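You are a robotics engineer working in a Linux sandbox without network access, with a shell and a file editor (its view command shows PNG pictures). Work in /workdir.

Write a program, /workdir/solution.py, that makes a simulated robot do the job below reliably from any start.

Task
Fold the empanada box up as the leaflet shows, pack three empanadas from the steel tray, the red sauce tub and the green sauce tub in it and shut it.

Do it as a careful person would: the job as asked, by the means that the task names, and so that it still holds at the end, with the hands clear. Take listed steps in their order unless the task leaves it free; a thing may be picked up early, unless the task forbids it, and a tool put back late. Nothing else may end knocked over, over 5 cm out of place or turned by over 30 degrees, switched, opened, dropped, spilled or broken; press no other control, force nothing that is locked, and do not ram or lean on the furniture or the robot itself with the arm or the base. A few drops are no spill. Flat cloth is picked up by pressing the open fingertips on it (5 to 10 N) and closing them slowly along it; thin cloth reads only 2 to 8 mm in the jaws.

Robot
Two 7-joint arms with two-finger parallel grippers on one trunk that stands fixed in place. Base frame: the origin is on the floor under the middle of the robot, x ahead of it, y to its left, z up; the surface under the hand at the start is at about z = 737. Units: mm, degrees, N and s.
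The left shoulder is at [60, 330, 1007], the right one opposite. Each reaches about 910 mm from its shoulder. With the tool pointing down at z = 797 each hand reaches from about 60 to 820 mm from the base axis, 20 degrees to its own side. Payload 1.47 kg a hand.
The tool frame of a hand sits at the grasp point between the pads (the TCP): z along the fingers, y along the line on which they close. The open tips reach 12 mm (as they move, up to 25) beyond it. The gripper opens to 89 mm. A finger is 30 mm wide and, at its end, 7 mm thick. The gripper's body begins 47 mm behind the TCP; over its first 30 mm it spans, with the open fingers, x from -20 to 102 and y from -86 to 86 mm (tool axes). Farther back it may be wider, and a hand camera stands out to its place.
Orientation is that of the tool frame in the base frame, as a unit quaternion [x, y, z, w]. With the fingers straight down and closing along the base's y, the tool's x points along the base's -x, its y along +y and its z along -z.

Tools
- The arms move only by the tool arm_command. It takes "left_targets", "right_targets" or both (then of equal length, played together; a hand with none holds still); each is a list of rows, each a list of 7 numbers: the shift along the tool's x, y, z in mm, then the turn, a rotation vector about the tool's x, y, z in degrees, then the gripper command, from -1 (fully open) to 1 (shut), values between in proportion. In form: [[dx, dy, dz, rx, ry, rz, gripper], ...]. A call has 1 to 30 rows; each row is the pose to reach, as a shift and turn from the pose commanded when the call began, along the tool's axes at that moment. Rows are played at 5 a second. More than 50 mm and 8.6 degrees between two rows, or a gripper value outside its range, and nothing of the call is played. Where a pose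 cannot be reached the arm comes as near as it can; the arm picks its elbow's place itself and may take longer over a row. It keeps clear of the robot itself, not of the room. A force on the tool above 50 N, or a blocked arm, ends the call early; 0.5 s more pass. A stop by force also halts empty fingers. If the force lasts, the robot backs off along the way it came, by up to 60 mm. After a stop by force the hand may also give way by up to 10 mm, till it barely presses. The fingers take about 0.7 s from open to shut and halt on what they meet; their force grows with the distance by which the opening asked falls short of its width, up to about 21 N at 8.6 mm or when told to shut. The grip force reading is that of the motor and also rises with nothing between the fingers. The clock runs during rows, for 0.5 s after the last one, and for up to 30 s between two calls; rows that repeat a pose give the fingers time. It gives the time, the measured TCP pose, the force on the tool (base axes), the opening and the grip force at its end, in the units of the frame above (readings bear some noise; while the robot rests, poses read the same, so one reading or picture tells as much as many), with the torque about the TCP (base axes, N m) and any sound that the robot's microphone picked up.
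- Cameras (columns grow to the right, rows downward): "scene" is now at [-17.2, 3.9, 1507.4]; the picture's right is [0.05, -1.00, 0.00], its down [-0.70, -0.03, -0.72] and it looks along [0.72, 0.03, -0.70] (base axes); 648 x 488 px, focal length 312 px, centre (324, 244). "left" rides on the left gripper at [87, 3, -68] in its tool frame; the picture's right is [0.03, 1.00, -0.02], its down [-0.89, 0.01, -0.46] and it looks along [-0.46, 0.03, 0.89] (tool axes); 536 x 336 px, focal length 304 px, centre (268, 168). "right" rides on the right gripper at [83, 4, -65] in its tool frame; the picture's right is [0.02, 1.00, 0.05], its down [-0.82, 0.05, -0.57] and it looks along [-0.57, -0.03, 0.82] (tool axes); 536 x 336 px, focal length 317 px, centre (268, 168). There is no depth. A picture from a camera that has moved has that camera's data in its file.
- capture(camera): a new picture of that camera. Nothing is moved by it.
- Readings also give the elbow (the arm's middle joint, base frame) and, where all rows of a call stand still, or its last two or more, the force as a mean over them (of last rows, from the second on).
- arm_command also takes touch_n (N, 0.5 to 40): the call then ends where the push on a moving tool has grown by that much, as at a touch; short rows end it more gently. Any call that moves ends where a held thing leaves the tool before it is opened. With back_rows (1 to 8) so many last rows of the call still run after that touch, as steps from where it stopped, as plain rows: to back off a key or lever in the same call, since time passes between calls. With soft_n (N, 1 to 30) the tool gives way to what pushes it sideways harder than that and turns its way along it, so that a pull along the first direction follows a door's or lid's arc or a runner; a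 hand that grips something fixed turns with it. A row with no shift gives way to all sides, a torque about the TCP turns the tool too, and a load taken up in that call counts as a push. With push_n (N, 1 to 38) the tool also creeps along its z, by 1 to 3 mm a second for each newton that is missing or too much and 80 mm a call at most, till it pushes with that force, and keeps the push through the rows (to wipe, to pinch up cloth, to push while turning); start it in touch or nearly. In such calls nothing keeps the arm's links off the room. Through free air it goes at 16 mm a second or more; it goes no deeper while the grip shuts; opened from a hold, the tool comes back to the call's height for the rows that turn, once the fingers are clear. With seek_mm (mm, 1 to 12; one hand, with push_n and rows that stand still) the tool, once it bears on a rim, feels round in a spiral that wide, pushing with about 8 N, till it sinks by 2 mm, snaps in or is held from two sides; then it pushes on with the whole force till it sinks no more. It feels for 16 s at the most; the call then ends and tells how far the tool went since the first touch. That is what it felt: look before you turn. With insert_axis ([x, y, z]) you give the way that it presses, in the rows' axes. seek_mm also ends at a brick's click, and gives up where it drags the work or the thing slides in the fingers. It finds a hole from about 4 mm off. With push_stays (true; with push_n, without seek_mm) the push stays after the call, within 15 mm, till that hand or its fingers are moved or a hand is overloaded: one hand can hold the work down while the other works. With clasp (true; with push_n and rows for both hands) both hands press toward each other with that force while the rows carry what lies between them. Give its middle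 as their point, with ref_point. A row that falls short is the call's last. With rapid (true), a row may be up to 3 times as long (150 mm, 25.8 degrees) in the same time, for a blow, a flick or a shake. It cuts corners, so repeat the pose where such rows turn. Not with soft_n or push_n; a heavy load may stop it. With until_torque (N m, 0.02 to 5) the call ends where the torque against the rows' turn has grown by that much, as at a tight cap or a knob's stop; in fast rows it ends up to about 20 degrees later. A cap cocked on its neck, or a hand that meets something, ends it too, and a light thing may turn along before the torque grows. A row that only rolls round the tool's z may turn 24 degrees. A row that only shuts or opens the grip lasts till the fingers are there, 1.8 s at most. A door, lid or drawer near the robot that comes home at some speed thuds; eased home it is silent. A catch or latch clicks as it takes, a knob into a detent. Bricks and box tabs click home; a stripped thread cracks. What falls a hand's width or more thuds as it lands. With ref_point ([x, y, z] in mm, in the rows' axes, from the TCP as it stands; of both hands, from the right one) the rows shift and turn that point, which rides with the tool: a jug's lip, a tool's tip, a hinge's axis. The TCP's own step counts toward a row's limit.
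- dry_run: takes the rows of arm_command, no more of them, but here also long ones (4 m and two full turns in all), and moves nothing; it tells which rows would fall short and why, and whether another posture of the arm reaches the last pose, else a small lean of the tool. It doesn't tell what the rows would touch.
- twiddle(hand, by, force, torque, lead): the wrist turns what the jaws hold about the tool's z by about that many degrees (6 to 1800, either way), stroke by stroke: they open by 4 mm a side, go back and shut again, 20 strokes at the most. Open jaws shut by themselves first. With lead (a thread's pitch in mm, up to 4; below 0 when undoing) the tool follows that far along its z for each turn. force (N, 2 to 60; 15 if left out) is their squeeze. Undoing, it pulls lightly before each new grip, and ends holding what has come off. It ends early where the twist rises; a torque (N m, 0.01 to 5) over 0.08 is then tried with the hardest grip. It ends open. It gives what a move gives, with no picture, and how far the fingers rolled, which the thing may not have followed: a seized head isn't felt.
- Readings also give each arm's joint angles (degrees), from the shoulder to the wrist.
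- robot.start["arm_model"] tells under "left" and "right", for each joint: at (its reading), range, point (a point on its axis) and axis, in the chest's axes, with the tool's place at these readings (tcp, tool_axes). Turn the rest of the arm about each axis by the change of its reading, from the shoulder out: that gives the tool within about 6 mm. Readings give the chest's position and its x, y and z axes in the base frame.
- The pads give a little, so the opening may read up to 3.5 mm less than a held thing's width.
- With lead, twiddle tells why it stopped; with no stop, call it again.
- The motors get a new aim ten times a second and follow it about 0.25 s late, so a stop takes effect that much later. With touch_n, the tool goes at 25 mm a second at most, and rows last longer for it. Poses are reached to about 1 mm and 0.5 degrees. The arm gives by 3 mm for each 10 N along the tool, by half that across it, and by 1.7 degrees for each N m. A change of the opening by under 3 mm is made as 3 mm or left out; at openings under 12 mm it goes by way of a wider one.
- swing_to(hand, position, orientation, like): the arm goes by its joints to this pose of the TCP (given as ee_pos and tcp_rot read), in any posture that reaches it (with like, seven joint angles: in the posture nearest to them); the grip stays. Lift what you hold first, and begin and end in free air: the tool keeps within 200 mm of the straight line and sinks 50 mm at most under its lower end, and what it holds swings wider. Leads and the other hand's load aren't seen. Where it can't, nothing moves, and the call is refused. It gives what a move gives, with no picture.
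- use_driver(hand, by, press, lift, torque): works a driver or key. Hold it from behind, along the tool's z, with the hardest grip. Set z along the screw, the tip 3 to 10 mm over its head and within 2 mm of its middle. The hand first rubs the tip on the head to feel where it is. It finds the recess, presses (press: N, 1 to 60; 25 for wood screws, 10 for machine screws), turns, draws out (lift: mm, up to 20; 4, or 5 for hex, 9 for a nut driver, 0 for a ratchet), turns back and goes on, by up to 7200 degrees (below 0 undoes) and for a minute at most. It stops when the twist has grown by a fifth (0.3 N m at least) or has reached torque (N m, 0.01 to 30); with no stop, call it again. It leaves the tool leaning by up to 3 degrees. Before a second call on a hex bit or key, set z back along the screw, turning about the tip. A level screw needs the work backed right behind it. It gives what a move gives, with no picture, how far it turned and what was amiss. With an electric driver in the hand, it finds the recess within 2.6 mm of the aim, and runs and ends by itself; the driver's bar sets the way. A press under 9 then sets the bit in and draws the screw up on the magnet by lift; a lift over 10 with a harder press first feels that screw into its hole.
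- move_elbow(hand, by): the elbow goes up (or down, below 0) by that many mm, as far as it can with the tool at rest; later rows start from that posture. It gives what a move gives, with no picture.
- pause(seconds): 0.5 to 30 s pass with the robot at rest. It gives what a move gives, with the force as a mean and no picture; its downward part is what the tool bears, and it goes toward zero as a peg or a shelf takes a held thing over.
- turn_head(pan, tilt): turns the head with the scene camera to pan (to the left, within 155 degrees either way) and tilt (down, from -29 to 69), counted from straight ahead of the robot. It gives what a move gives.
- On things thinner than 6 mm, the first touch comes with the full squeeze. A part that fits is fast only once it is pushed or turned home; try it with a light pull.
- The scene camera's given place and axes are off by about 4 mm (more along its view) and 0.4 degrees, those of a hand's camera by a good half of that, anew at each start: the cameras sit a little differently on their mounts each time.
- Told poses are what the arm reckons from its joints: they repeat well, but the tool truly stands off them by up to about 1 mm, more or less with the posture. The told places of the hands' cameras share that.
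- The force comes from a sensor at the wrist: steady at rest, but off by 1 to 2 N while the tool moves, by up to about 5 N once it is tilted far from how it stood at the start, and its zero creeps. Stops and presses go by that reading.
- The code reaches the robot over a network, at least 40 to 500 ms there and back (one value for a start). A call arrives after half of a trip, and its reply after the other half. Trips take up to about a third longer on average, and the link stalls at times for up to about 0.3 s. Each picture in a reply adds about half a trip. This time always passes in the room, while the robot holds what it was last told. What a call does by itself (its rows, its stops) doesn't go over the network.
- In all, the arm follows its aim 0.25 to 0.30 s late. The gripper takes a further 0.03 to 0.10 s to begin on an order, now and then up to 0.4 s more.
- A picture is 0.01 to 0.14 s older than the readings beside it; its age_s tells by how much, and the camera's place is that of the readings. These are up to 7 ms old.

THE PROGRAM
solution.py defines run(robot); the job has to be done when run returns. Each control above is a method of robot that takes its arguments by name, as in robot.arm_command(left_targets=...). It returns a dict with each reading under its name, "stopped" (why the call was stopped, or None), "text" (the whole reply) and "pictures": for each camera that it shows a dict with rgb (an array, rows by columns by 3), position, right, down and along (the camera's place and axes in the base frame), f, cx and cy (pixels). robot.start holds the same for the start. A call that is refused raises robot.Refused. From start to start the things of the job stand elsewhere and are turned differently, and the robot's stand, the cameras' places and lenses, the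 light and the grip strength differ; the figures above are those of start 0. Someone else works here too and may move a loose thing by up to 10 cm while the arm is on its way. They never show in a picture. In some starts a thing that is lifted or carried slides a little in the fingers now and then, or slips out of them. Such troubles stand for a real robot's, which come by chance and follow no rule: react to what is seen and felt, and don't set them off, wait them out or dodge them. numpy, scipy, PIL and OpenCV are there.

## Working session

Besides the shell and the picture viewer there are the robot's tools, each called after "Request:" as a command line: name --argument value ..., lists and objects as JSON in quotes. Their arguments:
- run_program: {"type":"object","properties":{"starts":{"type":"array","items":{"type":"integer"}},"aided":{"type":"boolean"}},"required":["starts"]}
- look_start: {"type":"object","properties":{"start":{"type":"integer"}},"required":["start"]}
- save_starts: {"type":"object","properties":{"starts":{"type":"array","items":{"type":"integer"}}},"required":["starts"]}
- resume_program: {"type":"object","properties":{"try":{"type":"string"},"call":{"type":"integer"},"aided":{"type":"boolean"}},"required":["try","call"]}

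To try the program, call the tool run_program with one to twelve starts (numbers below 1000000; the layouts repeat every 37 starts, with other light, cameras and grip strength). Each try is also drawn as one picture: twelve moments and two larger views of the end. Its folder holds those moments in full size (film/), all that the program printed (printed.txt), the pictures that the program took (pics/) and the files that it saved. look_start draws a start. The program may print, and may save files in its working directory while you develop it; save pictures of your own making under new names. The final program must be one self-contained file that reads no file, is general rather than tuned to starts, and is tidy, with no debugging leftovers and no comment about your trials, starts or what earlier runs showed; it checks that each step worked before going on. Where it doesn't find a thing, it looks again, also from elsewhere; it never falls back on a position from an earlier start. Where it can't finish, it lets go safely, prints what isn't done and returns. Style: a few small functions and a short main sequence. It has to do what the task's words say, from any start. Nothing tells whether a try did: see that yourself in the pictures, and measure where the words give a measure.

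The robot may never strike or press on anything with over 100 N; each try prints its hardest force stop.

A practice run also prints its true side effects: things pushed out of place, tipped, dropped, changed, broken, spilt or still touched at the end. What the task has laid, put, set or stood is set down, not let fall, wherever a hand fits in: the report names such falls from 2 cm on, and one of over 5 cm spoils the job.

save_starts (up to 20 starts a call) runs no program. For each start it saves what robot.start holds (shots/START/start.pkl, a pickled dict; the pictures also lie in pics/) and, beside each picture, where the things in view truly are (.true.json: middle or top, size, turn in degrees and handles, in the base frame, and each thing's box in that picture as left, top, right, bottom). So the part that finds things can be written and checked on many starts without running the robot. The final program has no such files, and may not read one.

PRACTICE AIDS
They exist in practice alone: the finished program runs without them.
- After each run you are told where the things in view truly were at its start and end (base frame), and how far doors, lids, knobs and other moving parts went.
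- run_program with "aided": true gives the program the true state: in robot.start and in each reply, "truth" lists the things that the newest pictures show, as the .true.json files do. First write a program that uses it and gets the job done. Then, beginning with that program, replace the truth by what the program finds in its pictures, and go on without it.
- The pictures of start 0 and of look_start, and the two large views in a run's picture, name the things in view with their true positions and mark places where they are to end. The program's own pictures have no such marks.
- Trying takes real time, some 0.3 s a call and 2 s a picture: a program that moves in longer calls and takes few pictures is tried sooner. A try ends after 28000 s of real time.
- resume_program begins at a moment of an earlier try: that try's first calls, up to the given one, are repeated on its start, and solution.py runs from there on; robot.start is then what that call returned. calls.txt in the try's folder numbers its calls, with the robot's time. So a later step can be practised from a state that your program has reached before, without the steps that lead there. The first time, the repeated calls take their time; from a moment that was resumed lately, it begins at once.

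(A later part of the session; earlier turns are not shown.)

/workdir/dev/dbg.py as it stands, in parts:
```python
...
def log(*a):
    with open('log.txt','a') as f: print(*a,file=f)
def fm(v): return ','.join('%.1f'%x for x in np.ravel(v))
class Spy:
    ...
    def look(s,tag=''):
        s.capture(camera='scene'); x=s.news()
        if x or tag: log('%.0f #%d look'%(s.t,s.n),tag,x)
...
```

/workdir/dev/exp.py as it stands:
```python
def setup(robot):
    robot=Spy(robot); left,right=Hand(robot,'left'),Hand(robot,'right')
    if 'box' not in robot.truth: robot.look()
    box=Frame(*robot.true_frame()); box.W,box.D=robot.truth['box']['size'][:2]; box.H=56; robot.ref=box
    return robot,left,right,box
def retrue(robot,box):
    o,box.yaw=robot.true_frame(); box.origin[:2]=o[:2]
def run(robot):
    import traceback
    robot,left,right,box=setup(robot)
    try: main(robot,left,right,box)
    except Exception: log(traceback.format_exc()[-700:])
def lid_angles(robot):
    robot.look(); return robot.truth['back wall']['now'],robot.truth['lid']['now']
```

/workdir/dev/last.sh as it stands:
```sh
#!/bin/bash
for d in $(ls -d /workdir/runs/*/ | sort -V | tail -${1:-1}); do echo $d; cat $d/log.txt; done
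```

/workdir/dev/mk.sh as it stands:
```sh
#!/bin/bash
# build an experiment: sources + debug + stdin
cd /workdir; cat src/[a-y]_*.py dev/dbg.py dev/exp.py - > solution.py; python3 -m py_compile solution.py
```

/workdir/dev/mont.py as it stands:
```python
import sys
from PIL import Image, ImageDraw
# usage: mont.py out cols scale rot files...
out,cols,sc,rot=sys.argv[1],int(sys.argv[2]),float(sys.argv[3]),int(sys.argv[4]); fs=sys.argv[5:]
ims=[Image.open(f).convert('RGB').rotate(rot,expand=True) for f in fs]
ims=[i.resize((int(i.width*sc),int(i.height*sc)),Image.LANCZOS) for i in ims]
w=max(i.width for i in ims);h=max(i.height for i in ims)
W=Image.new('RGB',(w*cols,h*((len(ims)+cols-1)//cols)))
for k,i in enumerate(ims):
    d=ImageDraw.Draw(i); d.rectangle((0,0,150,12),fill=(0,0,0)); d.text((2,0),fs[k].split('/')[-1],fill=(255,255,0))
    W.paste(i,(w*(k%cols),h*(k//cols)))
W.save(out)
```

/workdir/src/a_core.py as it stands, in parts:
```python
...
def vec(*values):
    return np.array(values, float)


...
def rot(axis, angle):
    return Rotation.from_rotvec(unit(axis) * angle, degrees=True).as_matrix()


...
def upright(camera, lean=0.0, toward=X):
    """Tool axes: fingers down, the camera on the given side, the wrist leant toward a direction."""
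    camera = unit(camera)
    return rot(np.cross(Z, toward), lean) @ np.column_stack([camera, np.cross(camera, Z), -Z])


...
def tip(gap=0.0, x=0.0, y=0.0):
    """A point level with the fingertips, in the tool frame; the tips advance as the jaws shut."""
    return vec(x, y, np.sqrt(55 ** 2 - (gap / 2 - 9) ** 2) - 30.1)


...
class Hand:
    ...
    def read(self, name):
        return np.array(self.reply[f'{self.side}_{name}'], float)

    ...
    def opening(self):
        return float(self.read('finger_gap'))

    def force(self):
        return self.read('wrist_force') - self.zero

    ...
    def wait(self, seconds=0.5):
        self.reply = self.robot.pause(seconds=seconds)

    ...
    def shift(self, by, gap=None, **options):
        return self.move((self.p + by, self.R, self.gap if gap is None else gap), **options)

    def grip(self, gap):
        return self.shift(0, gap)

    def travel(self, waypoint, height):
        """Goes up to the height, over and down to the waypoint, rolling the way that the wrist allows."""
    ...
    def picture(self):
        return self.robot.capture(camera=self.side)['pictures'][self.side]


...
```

```bash
cd /workdir && dev/last.sh; d=$(ls -d runs/*/ | sort -V | tail -1); python3 dev/mont.py pics/a.png 3 0.9 0 $(ls $d/pics/*.png | tail -6); tail -1 $d/calls.txt
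```

```text
/workdir/runs/037_start0/
454 #10 look  box(474,241,738)y3 t0 fw=90 iw=96 lbe=94 lfe=90 llw=90 ls=89 l=16 lf=54 rfe=90 rlw=89 rs=89 wt=84
460 #15 look  box(474,240,738)y3 t0 iw=95
{'name': 'empanada', 'centre': [579.0, -161.0, 755.0], 'size': [107.0, 56.0, 29.0], 'yaw': -111.0, 'tilt': 0, 'foot_top_z': [741.0, 770.0]} {'name': 'sauce tub', 'centre': [495.0, -203.0, 755.0], 'size': [50.0, 50.0, 29.0], 'yaw': -88.0, 'tilt': 0, 'foot_top_z': [741.0, 770.0]}
504 #37 look  bw=28 rbe=92
240 504.1 s capture
```

View /workdir/pics/a.png

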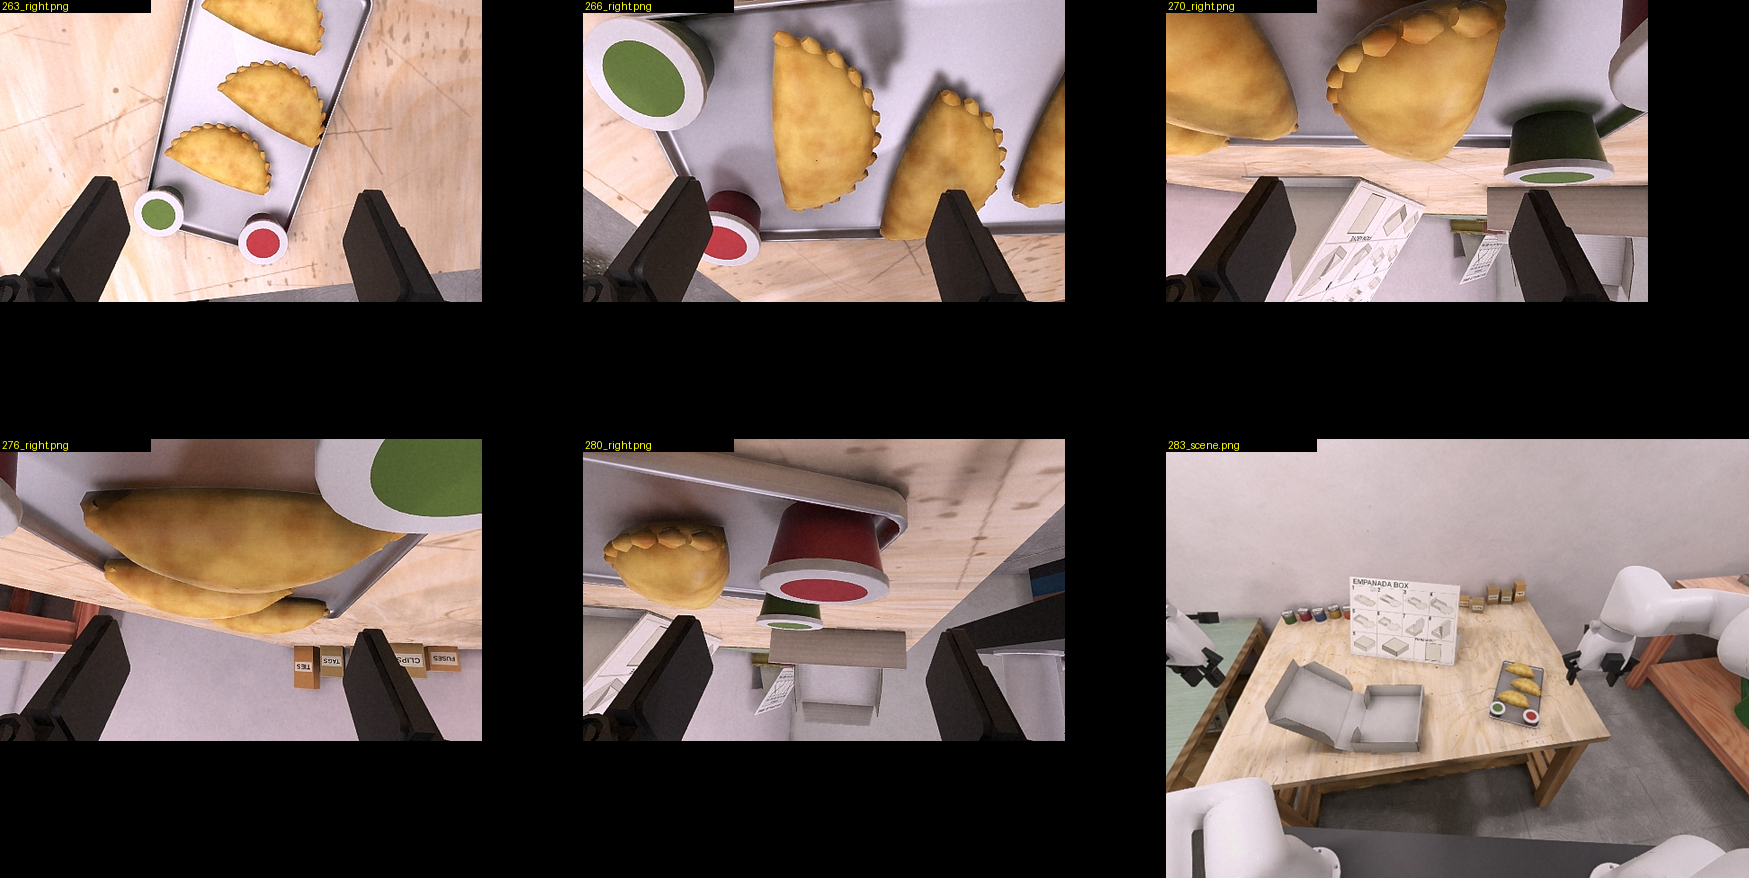

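```bash
cd /workdir && python3 dev/ortho.py 0 1 2 3 4 5 6 7 8 9 10 11
```

```text
(no output)
```

View /workdir/pics/a.png

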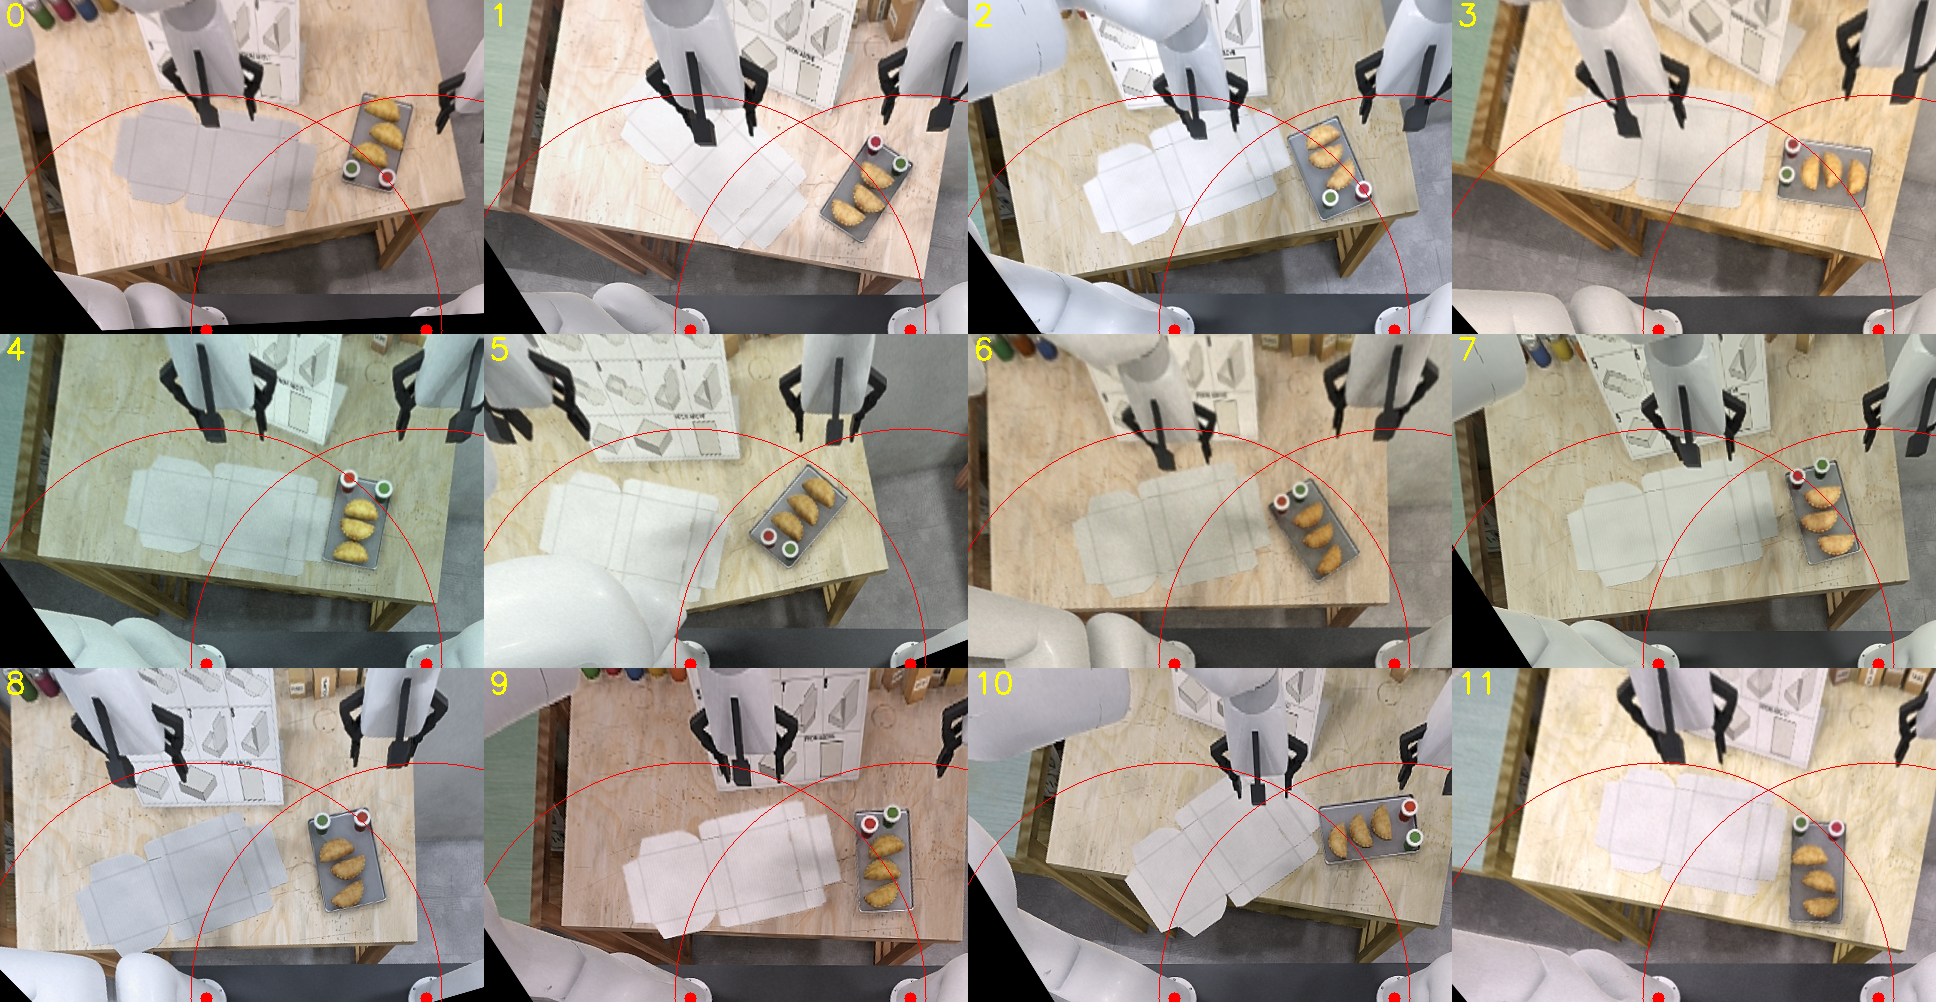

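```bash
cd /workdir && dev/mk.sh <<'E'
def main(robot,left,right,box):
    robot.look(); items=sorted(robot.items,key=lambda i:(i['name'],i['centre'][0]))
    for e,last in zip(items,(53,49,45,48,40)):
        a=rot(Z,e['yaw'])@X; c=vec(*e['centre'][:2],743 if e['name']=='empanada' else 756)
        if e['name']!='empanada': a=-Y
        g=last+3*((68-last)//3)
        R=upright(-a)
        right.travel((c-R@tip(55),R,g),850); o=[]
        while g>last:
            g-=3; right.grip(g); o.append('%d:%.1f/%.1f'%(g,right.opening(),right.read('grip_force')))
        f0=right.force()
        why=right.shift(40*Z,step=8); right.wait(1); right.picture(); f1=right.force()
        now=min(robot.items,key=lambda i:np.linalg.norm(vec(*i['centre'][:2])-c[:2]))
        log(e['name'],' '.join(o),'F',fm(f0),'up',fm(f1),why,right.opening(),right.read('grip_force'),now['centre'],now['yaw'],now['tilt'])
        right.shift(-40*Z,step=8); right.grip(66); right.shift(50*Z)
E
```

```text
(no output)
```

Request:
resume_program --try "037_start0" --call 240 --aided true

```text
start 0: the program ran to its end; ended at 602 s after 74 calls; force stops 0; side effects: none; picture: runs/038_start0/film.png
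truly, at the start (base frame, mm): empanada box middle [548.0, 227.0, 738.0], turned -10.0 degrees; empanada middle [579.0, -161.0, 755.0], turned -111.0 degrees; empanada box inside top [548.0, 228.0, 739.0], turned -10.0 degrees; empanada middle [715.0, -198.0, 755.0], turned -110.0 degrees; empanada middle [636.0, -212.0, 755.0], turned -120.0 degrees; sauce tub middle [495.0, -203.0, 755.0], turned -88.0 degrees; sauce tub middle [521.0, -99.0, 755.0], turned -156.0 degrees; empanada box left side middle [416.0, 249.0, 738.0], turned to 0.0 degrees (shut 90.0, open 0.0); empanada box left front ear middle [396.0, 128.0, 738.0], turned to -0.0 degrees (shut 90.0, open 0.0); empanada box front wall middle [527.0, 104.0, 738.0], turned to -0.0 degrees (shut 90.0, open 0.0); empanada box wall top middle [522.0, 74.0, 738.0], turned to -0.0 degrees (shut 90.0, open 0.0); empanada box inner wall middle [516.0, 45.0, 738.0], turned to -0.0 degrees (shut 90.0, open 0.0); steel tray middle [615.0, -180.0, 743.0], turned -104.0 degrees; empanada box left back ear middle [437.0, 370.0, 738.0], turned to 0.0 degrees (shut 90.0, open 0.0); empanada box back wall middle [569.0, 349.0, 738.0], turned to -0.0 degrees (shut 90.0, open 0.0); empanada box right side middle [679.0, 204.0, 738.0], turned to 0.0 degrees (shut 90.0, open 0.0)
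truly, at the end (base frame, mm): empanada box middle [474.0, 240.0, 738.0], turned 3.0 degrees; empanada middle [578.0, -160.0, 755.0], turned -112.0 degrees; empanada box inside top [474.0, 242.0, 739.0], turned 3.0 degrees; empanada middle [636.0, -212.0, 755.0], turned -120.0 degrees; empanada middle [716.0, -199.0, 755.0], turned -110.0 degrees; sauce tub middle [496.0, -202.0, 755.0], turned -88.0 degrees; sauce tub middle [521.0, -99.0, 755.0], turned -155.0 degrees; steel tray middle [614.0, -180.0, 743.0], turned -104.0 degrees; empanada box lid flap middle [460.0, 516.0, 916.0], turned to 53.6 degrees (shut 90.0, open 0.0); empanada box wall top middle [478.0, 147.0, 794.0], turned to 84.4 degrees (shut 90.0, open 0.0); empanada box front wall middle [479.0, 144.0, 766.0], turned to 89.5 degrees (shut 90.0, open 0.0); empanada box right front ear middle [555.0, 151.0, 766.0], turned to 89.6 degrees (shut 90.0, open 0.0); empanada box inner wall middle [478.0, 150.0, 767.0], turned to 94.9 degrees (shut 90.0, open 0.0); empanada box left lid wing middle [362.0, 435.0, 847.0], turned to 90.5 degrees (shut 90.0, open 0.0); empanada box left front ear middle [402.0, 143.0, 766.0], turned to 89.6 degrees (shut 90.0, open 0.0); empanada box lid middle [463.0, 453.0, 828.0], turned to 15.7 degrees (shut 90.0, open 0.0)
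truly, parts that move: empanada box left side turns from 90 (shut) to 0 (open) degrees: 0 at the start, 0 to 89 on the way, 89 at the end; empanada box left front ear turns from 90 (shut) to 0 (open) degrees: -0 at the start, -0 to 89.6 on the way, 89.6 at the end; empanada box front wall turns from 90 (shut) to 0 (open) degrees: -0 at the start, -0 to 89.9 on the way, 89.5 at the end; empanada box wall top turns from 90 (shut) to 0 (open) degrees: -0 at the start, -0 to 84.4 on the way, 84.4 at the end; empanada box inner wall turns from 90 (shut) to 0 (open) degrees: -0 at the start, -0 to 96.4 on the way, 94.9 at the end; empanada box left back ear turns from 90 (shut) to 0 (open) degrees: 0 at the start, 0 to 94.4 on the way, 94.4 at the end; empanada box back wall turns from 90 (shut) to 0 (open) degrees: -0 at the start, -0 to 28.1 on the way, 28.1 at the end; empanada box right side turns from 90 (shut) to 0 (open) degrees: 0 at the start, 0 to 89 on the way, 89 at the end
```

```bash
cd /workdir && dev/last.sh
```

```text
/workdir/runs/038_start0/
504 #1 look  bw=28 box(474,240,738)y3 t0 lbe=94 llw=90 l=16 lf=54 rbe=92 rlw=89
empanada 65:65.2/0.0 62:61.9/0.1 59:59.1/0.2 56:56.3/0.5 53:54.3/2.6 F -0.3,-0.5,1.1 up 0.0,-0.2,-0.5 None 54.3 2.6 [578.0, -161.0, 794.0] -112.0 0
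empanada 64:63.3/0.0 61:59.9/0.1 58:57.1/0.0 55:55.2/1.5 52:54.0/4.1 49:52.9/7.8 F 0.2,-0.4,2.6 up 0.1,-0.2,-0.6 None 52.9 6.9 [635.0, -212.0, 794.0] -120.0 0
554 #38 r 218.0,-449.7,64.2 F -0.0,-0.2,0.3 g45 stopped in row 5 (right hand): the held thing left the tool; the commanded pose is now the measured one  fw=90 iw=95 rfe=90 wt=84
empanada 63:63.3/1.4 60:60.8/1.6 57:58.0/2.0 54:55.2/2.6 51:53.2/5.8 48:52.1/8.7 45:51.2/11.7 F -1.1,-1.8,8.7 up 0.2,-0.1,0.4 stopped in row 5 (right hand): the held thing left the tool; the commanded pose is now the measured one 44.8 0.0 [713.0, -199.0, 755.0] -110.0 0
sauce tub 63:62.4/0.0 60:59.6/0.0 57:56.3/0.1 54:53.5/0.0 51:50.4/0.1 48:48.7/2.2 F -0.1,-0.4,0.8 up 0.1,-0.2,-0.1 None 48.7 2.3 [496.0, -203.0, 795.0] -88.0 0
sauce tub 64:65.5/0.1 61:60.5/0.1 58:57.7/0.1 55:54.3/0.0 52:51.5/0.2 49:48.7/1.2 46:48.4/3.9 43:47.6/8.9 40:47.3/12.5 F 0.1,-0.3,0.6 up 0.0,-0.2,-0.2 None 47.3 13.0 [521.0, -99.0, 794.0] -155.0 0
```

```bash
cd /workdir && ls && ls src dev runs shots && cat src/a_core.py
```

```text
__pycache__
dev
pics
runs
shots
solution.py
src
start0
dev:
dbg.py
exp.py
last.sh
lib0.py
mk.sh
mont.py
ortho.py
pics.sh
rect.py

runs:
002_start0
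003_start0
004_start0
005_start0
006_start0
007_start0
008_start0
009_start0
010_start0
011_start0
012_start0
013_start0
014_start0
015_start0
016_start0
017_start0
018_start10
018_start3
018_start4
018_start5
019_start4
020_start3
020_start4
020_start5
021_start4
022_start10
022_start3
022_start4
022_start5
023_start4
024_start8
025_start0
026_start0
027_start0
028_start0
029_start0
030_start0
031_start0
032_start0
033_start0
034_start0
035_start0
036_start0
037_start0
038_start0

shots:
0
1
10
11
2
3
4
5
6
7
8
9

src:
a_core.py
d_fold.py
"""Folds the empanada box, packs it and shuts it.

Box frame: origin on the table under the middle of the base, x toward the far side wall,
y toward the lid, z up. Units: mm, degrees, N.
"""
import cv2
import numpy as np
from scipy.optimize import least_squares
from scipy.spatial.transform import Rotation

X, Y, Z = np.eye(3)
OPEN = 89.0          # widest gap of the jaws
HALF_FINGER = 15.0   # half the width of a finger
CARD = 2.2           # thickness of the card
SHOULDER = {'left': np.array([60., 330., 1007.]), 'right': np.array([60., -330., 1007.])}


class Failed(Exception):
    """A step could not be done."""


# ---------------------------------------------------------------- geometry

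def vec(*values):
    return np.array(values, float)


def unit(v):
    return v / np.linalg.norm(v)


def sind(angle):
    return np.sin(np.radians(angle))


def cosd(angle):
    return np.cos(np.radians(angle))


def wrap(angle):
    return (angle + 180) % 360 - 180


def heading(v):
    return np.degrees(np.arctan2(v[1], v[0]))


def rot(axis, angle):
    return Rotation.from_rotvec(unit(axis) * angle, degrees=True).as_matrix()


def rotvec(R):
    return Rotation.from_matrix(R).as_rotvec(degrees=True)


def upright(camera, lean=0.0, toward=X):
    """Tool axes: fingers down, the camera on the given side, the wrist leant toward a direction."""
    camera = unit(camera)
    return rot(np.cross(Z, toward), lean) @ np.column_stack([camera, np.cross(camera, Z), -Z])


def yaw_and_tilt(R):
    """Splits tool axes into the camera's heading and the turn that leans the tool from upright."""
    axis = np.cross(-Z, R[:, 2])
    size = np.linalg.norm(axis)
    tilt = axis / max(size, 1e-9) * np.arctan2(size, -R[2, 2])
    return heading(Rotation.from_rotvec(-tilt).apply(R[:, 0])), tilt


def tip(gap=0.0, x=0.0, y=0.0):
    """A point level with the fingertips, in the tool frame; the tips advance as the jaws shut."""
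    return vec(x, y, np.sqrt(55 ** 2 - (gap / 2 - 9) ** 2) - 30.1)


def spare_reach(side, p, R):
    """How much farther the arm could stretch with its tool at this pose."""
    d = p - 247 * R[:, 2] - SHOULDER[side]
    along = d @ R[:, 2]
    return 649 - np.hypot(along, np.linalg.norm(d - along * R[:, 2]) - 76)


class Frame:
    """An origin and axes in the robot's base frame."""

    def __init__(self, origin, yaw, pitch=0.0):
        self.origin, self.yaw, self.pitch = np.array(origin, float), yaw, pitch

    @property
    def axes(self):
        return rot(Z, self.yaw) @ rot(X, self.pitch)

    def pitched(self, angle, y):
        """This frame tipped about the line across it at y."""
        return Frame(self.world(y * Y - rot(X, angle) @ Y * y), self.yaw, self.pitch + angle)

    def world(self, p):
        return self.origin + np.asarray(p) @ self.axes.T

    def local(self, p):
        return (np.asarray(p) - self.origin) @ self.axes

    def pose(self, p, R, gap=0.0, point=None):
        """The waypoint that brings a point of the tool (by default, between the tips) to p."""
        point = tip(gap) if point is None else point
        return self.world(p - R @ point), self.axes @ R, gap


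# ---------------------------------------------------------------- arms

class Hand:
    """One arm, moved through waypoints (position, axes, gap) in the base frame."""

    def __init__(self, robot, side):
        self.robot, self.side, self.reply = robot, side, robot.start
        self.p, self.R = self.measured()
        self.gap = min(self.opening(), OPEN)
        self.zero = np.zeros(3)

    def read(self, name):
        return np.array(self.reply[f'{self.side}_{name}'], float)

    def measured(self):
        return self.read('ee_pos'), Rotation.from_quat(self.read('tcp_rot')).as_matrix()

    def opening(self):
        return float(self.read('finger_gap'))

    def force(self):
        return self.read('wrist_force') - self.zero

    def tare(self):
        self.zero = self.read('wrist_force')

    def wait(self, seconds=0.5):
        self.reply = self.robot.pause(seconds=seconds)

    def steps(self, waypoints, step, turn):
        p0, R0, gap0 = self.p, self.R, self.gap
        for p, R, gap in waypoints:
            swing = rotvec(R0.T @ R)
            count = int(np.ceil(max(1e-6, np.linalg.norm(p - p0) / step, np.linalg.norm(swing) / turn)))
            for t in np.arange(1, count + 1) / count:
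                yield (p0 + t * (p - p0), R0 @ Rotation.from_rotvec(t * swing, degrees=True).as_matrix(),
                       gap0 + t * (gap - gap0))
            p0, R0, gap0 = p, R, gap

    def rows(self, waypoints):
        return {f'{self.side}_targets': [
            [*(self.R.T @ (p - self.p)).tolist(), *rotvec(self.R.T @ R).tolist(),
             float(np.clip(1 - 2 * gap / OPEN, -1, 1))] for p, R, gap in waypoints]}

    def arrive(self, reply, waypoint, pushed=False):
        """Notes where a call has left the hand; returns why it is not at the waypoint, or None."""
        self.reply = reply
        self.p, self.R, self.gap = waypoint
        p, R = self.measured()
        why = reply['stopped']
        if not pushed and (np.linalg.norm(p - self.p) > 15 or np.linalg.norm(rotvec(R.T @ self.R)) > 6):
            why = why or 'fell short'
        if why or pushed:
            self.p, self.R = p, R
        return why

    def move(self, *waypoints, step=40.0, turn=8.0, **options):
        """Plays the waypoints; returns why the move was stopped, or None."""
        todo = list(self.steps(waypoints, step, turn))
        while todo:
            part, todo = todo[:20], todo[20:]
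            why = self.arrive(self.robot.arm_command(**self.rows(part), **options), part[-1], 'push_n' in options)
            if why:
                return why
        return None

    def shift(self, by, gap=None, **options):
        return self.move((self.p + by, self.R, self.gap if gap is None else gap), **options)

    def grip(self, gap):
        return self.shift(0, gap)

    def travel(self, waypoint, height):
        """Goes up to the height, over and down to the waypoint, rolling the way that the wrist allows."""
        p, R, gap = waypoint
        ends = []
        for q, axes in ((self.p, self.R), (p, R)):
            yaw, tilt = yaw_and_tilt(axes)
            arm = heading(q - 247 * axes[:, 2] - SHOULDER[self.side])
            ends.append(np.r_[q[:2], max(q[2], height), arm + wrap(yaw - arm), tilt])
        route = [(e[:3], Rotation.from_rotvec(e[4:]).as_matrix() @ upright(rot(Z, e[3]) @ X), gap)
                 for e in np.linspace(*ends, 2 + int(abs(ends[1][3] - ends[0][3]) // 64))]
        route[0] = (*route[0][:2], self.gap)
        why = self.move(*route)
        self.p, self.R = self.measured()
        why = why or self.move(waypoint)
        if why:
            raise Failed(f'the {self.side} hand could not get to its place: {why}')

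    def unwind(self):
        """Takes the twin posture in which the shoulder joints are far from their stops."""
        q = self.read('joint angles')
        twin = np.r_[wrap(q[0] + 180), -q[1], wrap(q[2] + 180), q[3:]]
        self.reply = self.robot.swing_to(hand=self.side, position=self.p.tolist(), like=twin.tolist(),
                                         orientation=Rotation.from_matrix(self.R).as_quat().tolist())

    def touch_down(self, depth, force=3.0):
        """Sinks until it touches; tells whether it did."""
        return bool(self.shift(-depth * Z, step=2.5, touch_n=force))

    def press(self, force, slide=0):
        """Pushes straight down with this force, which stays on while the other hand works."""
        way = [(self.p + slide * t, self.R, self.gap) for t in np.arange(1, 9) / 8]
        self.move(*way, push_n=force, push_stays=True, insert_axis=(-self.R[2]).tolist())

    def picture(self):
        return self.robot.capture(camera=self.side)['pictures'][self.side]


def move_together(left, right, left_way, right_way, **options):
    """Plays two lists of closely spaced waypoints side by side."""
    for k in range(0, len(left_way), 20):
        a, b = left_way[k:k + 20], right_way[k:k + 20]
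        reply = left.robot.arm_command(**left.rows(a), **right.rows(b), **options)
        why = [hand.arrive(reply, way[-1], 'push_n' in options) for hand, way in ((left, a), (right, b))]
        if any(why):
            return why[0] or why[1]
    return None
```

```bash
cd /workdir && cat src/d_fold.py && cat dev/mk.sh dev/dbg.py dev/exp.py dev/last.sh dev/pics.sh
```

```text
# ---------------------------------------------------------------- folding

def pin(hand, box, spot, R):
    """Holds the blank down with the shut fingers of one hand."""
    corner = tip(0, -HALF_FINGER * np.sign(round(R[2, 0], 2)))
    hand.travel(box.pose(spot + 14 * Z, R, 0, corner), box.origin[2] + 120)
    if not hand.touch_down(30):
        raise Failed('the blank was not felt under the hand')
    hand.press(30)
    for _ in range(4):
        drag = hand.force() * vec(1, 1, 0)
        if np.linalg.norm(drag) < 4 and hand.force()[2] > 22:
            break
        hand.press(30, 0.55 * drag)


def carried(hand, box, origin, yaw):
    """The waypoint of a hand that rides with the box to a new place."""
    turn = rot(Z, yaw - box.yaw)
    return origin + turn @ (hand.p - box.origin), turn @ hand.R, hand.gap


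def drag_flat(left, right, box, goal):
    """Slides the flat blank to the goal frame under one fingertip of each hand."""
    for hand, y, away in ((right, -box.D / 2 - box.H / 2, -Y), (left, box.D + box.H, Y)):
        hand.travel(box.pose(vec(0, y, 16), upright(-away, 20, away), 0, tip(0, -HALF_FINGER)), box.origin[2] + 120)
        hand.touch_down(30)
    count = int(max(np.linalg.norm(goal.origin - box.origin) / 6, abs(goal.yaw - box.yaw) / 1.5)) + 1
    shares = np.r_[0, 0, 0, np.arange(count + 1) / count]
    places = [(box.origin + t * (goal.origin - box.origin), box.yaw + t * (goal.yaw - box.yaw)) for t in shares]
    ways = [[carried(hand, box, *place) for place in places] for hand in (left, right)]
    move_together(left, right, *ways, push_n=7, insert_axis=(-left.R[2]).tolist())
    box.origin, box.yaw = goal.origin.copy(), goal.yaw
    move_together(left, right, *[[(hand.p + z * Z, hand.R, 0) for z in (5, 30, 70)] for hand in (left, right)])


def pad_arc(box, crease, out, R, gap, angles, bite=14.0):
    """Waypoints that swing a wall up and over with the pad of the outer one of the open fingers."""
    pad = tip(gap, 0, np.sign(R[:, 1] @ out) * gap / 2)
    way = []
    for angle in angles:
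        along, inward = out * cosd(angle) + Z * sind(angle), Z * cosd(angle) - out * sind(angle)
        if R[:, 2] @ inward < 0:
            p = along * (box.H - 3) + bite * R[:, 2]
        else:
            p = along * (box.H - 3 - bite)
        way.append(box.pose(crease + p, R, gap, pad))
    return way




def side_hold(box):
    """Where and how the left hand grips the near side."""
    return vec(-box.W / 2, 30, 18), upright(Y)


def tip_back(left, box, start, end):
    """Tips the blank, held by its near side, about the lid's crease; returns its frame."""
    frames = [box.pitched(-angle, box.D / 2 + box.H) for angle in np.linspace(start, end, 11)]
    left.move(*[frame.pose(*side_hold(box)) for frame in frames[1:]])
    return frames[-1]


def fold_far_side(left, right, box):
    """With the blank tipped up, the right hand takes the far side by its front ear and rolls it over."""
    up = box.pitched(-20, box.D / 2 + box.H)
    crease, ear, R = vec(box.W / 2, 0, 1), vec(box.H - 18, -box.D / 2 - 25, 0), upright(X, 90, -Y)
    right.travel(up.pose(crease + ear - 60 * Y, R, 60), box.origin[2] + 190)
    left.travel(box.pose(*side_hold(box), 50, tip()), box.origin[2] + 115)
    left.grip(0)
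    tip_back(left, box, 0, 20)
    right.move(up.pose(crease + ear, R, 60, tip()), step=15)
    right.grip(0)
    way = [up.pose(crease + rot(-Y, angle) @ ear, rot(-Y, angle) @ R) for angle in np.arange(0, 151, 5)]
    right.move(*way)
    right.robot.look(); right.picture(); right.wait(12)
    right.move(*way[:18:-1])
    right.grip(40)
    right.shift(up.axes @ vec(0, -50, 50))
    tip_back(left, box, 20, 0)


def fold_ear(hand, box, side, end, R, overbend=150, hold=2):
    """Sweeps an ear inward with the shut fingers, far enough that it springs back to a right angle."""
    corner, inward, out = vec(side * box.W / 2, end * box.D / 2, 12), -side * X, end * Y
    last = HALF_FINGER + CARD + 45 * sind(overbend)
    way = [box.pose(corner + a * inward + b * out, R)
           for a, b in ((-45, 38), (35, 38), (52, 10), (55, -25), (50, -50), (last, -50))]
    hand.travel(way[0], box.origin[2] + 130)
    hand.move(*way[1:], step=10)
    [hand.wait(hold / 2) for _ in range(2)]
    hand.robot.look('max')
    hand.move(box.pose(corner + 50 * inward - 75 * out, R), step=10)
    hand.shift(90 * Z)


def roll_front(left, right, box):
    """Raises the front wall with the back of a finger, rolls it over the ears and pinches it home."""
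    H, crease = box.H, vec(0, -box.D / 2, 0)

    def pusher(y, z, lean, gap):
        return box.pose(crease + vec(0, y, z), upright(X, lean, -Y), gap, tip(gap, 0, -gap / 2 - 7))

    def backer(z, lean, gap):
        return box.pose(crease + vec(0, -1, z), upright(X, lean, -Y), gap, tip(gap, 0, max(gap, 7) / 2))

    tip_back(left, box, 0, 12)
    right.travel(pusher(-2 * H - 15, 45, 45, 0), box.origin[2] + 160)
    right.move(pusher(-2 * H + 14, 45, 45, 0), step=10)
    right.picture()
    tip_back(left, box, 12, 0)
    right.robot.look()
    r = 2 * H - 12
    way = [pusher(-r * cosd(a), r * sind(a), np.interp(a, (50, 90), (45, 25)), np.interp(a, (50, 90), (0, 42)))
           for a in np.arange(30, 91, 6)]
    way += [pusher(3 + 37 * cosd(a), H + 2 + 37 * sind(a), 25, 42) for a in np.arange(75, -1, -15)]
    way += [backer(H - 24, 20, 40), backer(H - 28, 12, 38), backer(H - 32, 5, 34), backer(H - 36, 0, 30), backer(14, 0, 26),
            backer(14, 0, 18), backer(14, 0, 12), backer(14, 0, 0)]
    for k in range(0, len(way), 2):
        right.move(*way[k:k + 2], step=8)
        if k % 4 == 2: right.picture()


def raise_back(left, right, box, length):
    """Tips the box forward, gets a finger under the lid and pushes the back wall upright."""
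    H = box.H
    hold = vec(0, 2.5 - box.D / 2, 14), upright(X)

    def pusher(y, z):
        return box.pose(vec(0, box.D / 2 + y, z), upright(X, 45, Y), 0, tip(0, 0, 7))

    tipped = [box.pitched(angle, -box.D / 2).pose(*hold) for angle in np.linspace(0, 25, 11)]
    right.move(*tipped)
    right.robot.look()
    way = [pusher(r * cosd(a), r * sind(a)) for a in np.arange(19, 80, 5)
           for r in [length - np.interp(a, (45, 80), (18, 50))]] + [pusher(20, 2 * H), pusher(-3, H - 8)]
    left.travel(pusher(length + 15, length * sind(18)), box.origin[2] + 260)
    left.move(way[0], step=10)
    left.picture()
    right.move(*tipped[::-1])
    left.move(*way, step=12)
    left.robot.look()
    left.wait(8)
    left.move(*way[:1:-1], step=15)
    left.shift(box.axes @ vec(0, 50, 0))


def lid_frame(box, wall, lid):
    """Origin on the lid's crease, y along the lid, z out of its inner face."""
    return Frame(box.world(vec(0, box.D / 2 + (box.H + 1) * cosd(wall), 1 + (box.H + 1) * sind(wall))), box.yaw, wall + lid)


def fold_wing(left, box, side, lid, tilt):
    """Takes a wing by its front end and rolls it over onto the lid."""
    crease, out = vec(side * (box.W / 2 - 4), box.D - 42, 0), side * 36 * X
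    R = rot(Z, -side * tilt) @ upright(X, 90, Y)
    left.travel(lid.pose(crease + out - 60 * R[:, 2], R, 60), box.origin[2] + 260)
    left.picture()
    left.move(lid.pose(crease + out, R, 60, tip()), step=15)
    left.grip(0)
    way = [lid.pose(crease + rot(-side * Y, a) @ out, rot(-side * Y, a) @ R) for a in np.arange(0, 156, 5)]
    for k in (1, 10, 19, 23, 26, 29):
        left.move(*way[k:{1: 10, 10: 19, 19: 23}.get(k, k + 3)])
    left.robot.look(); left.picture(); log(left.read('joint angles'))
    left.wait(7)
    left.move(*way[:17:-1])
    left.grip(30)
    left.shift(-80 * left.R[:, 2], step=15)


def fold_flap(left, box, lid):
    """Takes the flap by its edge and folds it square: it must stay springy, to hold the lid shut."""
    def holding(angle, gap=0.0, back=0.0):
        turn = rot(X, angle)
        return lid.pose((box.D - 8) * Y + turn @ Y * (26 + back), turn @ upright(X, 90, Y), gap, tip())

    left.travel(holding(0, 75, 50), box.origin[2] + 260)
    left.move(holding(0, 75), step=15)
    left.grip(0)
    left.move(*[holding(angle) for angle in np.arange(5, 96, 5)])
    left.wait(4)
    left.move(*[holding(angle) for angle in np.arange(90, 54, -5)])
    left.grip(40)
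    left.shift(-60 * left.R[:, 2], step=15)


def shut_lid(left, right, box):
    H = box.H
    right.travel(box.pose(vec(0, -box.D / 2 - 2, 10), upright(X, 40, -Y), 0, tip(0, 0, -7)), box.origin[2] + 120)

    def backer(y, z, lean=60, gap=0):
        return box.pose(vec(0, box.D / 2 + y, z), upright(X, lean, Y), gap, tip(gap, 0, -gap / 2))

    left.travel(backer(210, H - 8), box.origin[2] + 280)
    for w in [(130, H - 8), (80, H - 8), (50, H - 8), (30, H - 10), (15, H - 12), (5, H - 12), (6, H - 8, 60, 20), (1, H - 8, 60, 40),
              (1, H - 10, 50, 70), (1, H - 14, 40, 80), (1, H - 17, 33, 80), (1, H - 20, 28, 80), (1, H - 22, 24, 80), (1, H - 23, 20, 80), (1, H - 24, 18, 80)]:
        if left.move(backer(*w), step=8, turn=3) or np.linalg.norm(left.force()) > 20:
            break
        left.robot.look()
    left.picture(); right.picture()
    left.wait(8)
    left.move(backer(3, H + 30, 30, 80), step=5)
    left.shift(60 * Z, step=8); left.robot.look(); left.wait(5)
#!/bin/bash
# build an experiment: sources + debug + stdin
cd /workdir; cat src/[a-y]_*.py dev/dbg.py dev/exp.py - > solution.py; python3 -m py_compile solution.py

# ======== development only
np.set_printoptions(precision=1,suppress=True,linewidth=200)
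def log(*a):
    with open('log.txt','a') as f: print(*a,file=f)
def fm(v): return ','.join('%.1f'%x for x in np.ravel(v))
class Spy:
    def __init__(s,robot):
        s.r=robot; s.start=robot.start; s.Refused=robot.Refused; s.truth={}; s.seen={}; s.verbose=False; s.ref=Frame((0,0,0),0); s.t=0; s.items=[]
        s.take(robot.start)
    def take(s,r):
        s.t=r.get('t',s.t)
        its=[t for t in r.get('truth') or [] if t['name'] in('empanada','sauce tub')]
        if its: s.items=its
        for t in r.get('truth') or []:
            s.truth[t['name'].replace('empanada box','').strip() or 'box']=t
    def news(s):
        o=[]
        for n,t in sorted(s.truth.items()):
            x=None
            if 'now' in t: x='%s=%d'%(''.join(w[0] for w in n.split()),round(t['now'])); s.seen.setdefault(n,x.split('=')[0]+'=0')
            if n=='box': x='box(%d,%d,%d)y%.0f t%s'%(*t['centre'],t['yaw'],t['tilt'])
            if x and s.seen.get(n)!=x: o.append(x); s.seen[n]=x
        return ' '.join(o)
    def note(s,*a): log('%.0f'%s.t,*a,s.news())
    def __getattr__(s,name):
        f=getattr(s.r,name)
        def g(**kw):
            r=f(**kw); s.take(r); s.n=s.__dict__.get('n',0)+1
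            extra={k:v for k,v in r.items() if not k.startswith(('left','right','chest','head','stop')) and k not in('t','text','truth','pictures','taken')}
            st=r.get('stopped') or ''
            for w in ('click','thud','crack'):
                if w in r.get('text',''): i=r['text'].index(w); log('SOUND',r['text'][max(0,i-30):i+30].replace('\n','|'))
            if 'as much as was asked' in st: st='TOUCH'
            if name=='arm_command' and (s.verbose or extra or st not in('','TOUCH')):
                for h in('left','right'):
                    if h+'_targets' in kw:
                        F=np.array(r[h+'_wrist_force'])@s.ref.axes
                        s.note('#%d'%s.n,h[0],fm(s.ref.local(r[h+'_ee_pos'])),'F',fm(F),'g%.0f'%r[h+'_finger_gap'],st,extra or '')
            elif extra and name!='dry_run': s.note(name,extra)
            return r
        return g
    def look(s,tag=''):
        s.capture(camera='scene'); x=s.news()
        if x or tag: log('%.0f #%d look'%(s.t,s.n),tag,x)
    def true_frame(s):
        t=s.truth['box']; yaw=t['yaw']
        return vec(*t['centre'][:2],t['foot_top_z'][0]),yaw
def setup(robot):
    robot=Spy(robot); left,right=Hand(robot,'left'),Hand(robot,'right')
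    if 'box' not in robot.truth: robot.look()
    box=Frame(*robot.true_frame()); box.W,box.D=robot.truth['box']['size'][:2]; box.H=56; robot.ref=box
    return robot,left,right,box
def retrue(robot,box):
    o,box.yaw=robot.true_frame(); box.origin[:2]=o[:2]
def run(robot):
    import traceback
    robot,left,right,box=setup(robot)
    try: main(robot,left,right,box)
    except Exception: log(traceback.format_exc()[-700:])
def lid_angles(robot):
    robot.look(); return robot.truth['back wall']['now'],robot.truth['lid']['now']
#!/bin/bash
for d in $(ls -d /workdir/runs/*/ | sort -V | tail -${1:-1}); do echo $d; cat $d/log.txt; done
#!/bin/bash
cd /workdir; d=$(ls -d runs/*/ | sort -V | tail -1)
python3 dev/mont.py pics/a.png ${1:-3} ${2:-0.8} 0 $(ls $d/pics/*.png | grep -v 000_ | grep "${3:-.}")
```

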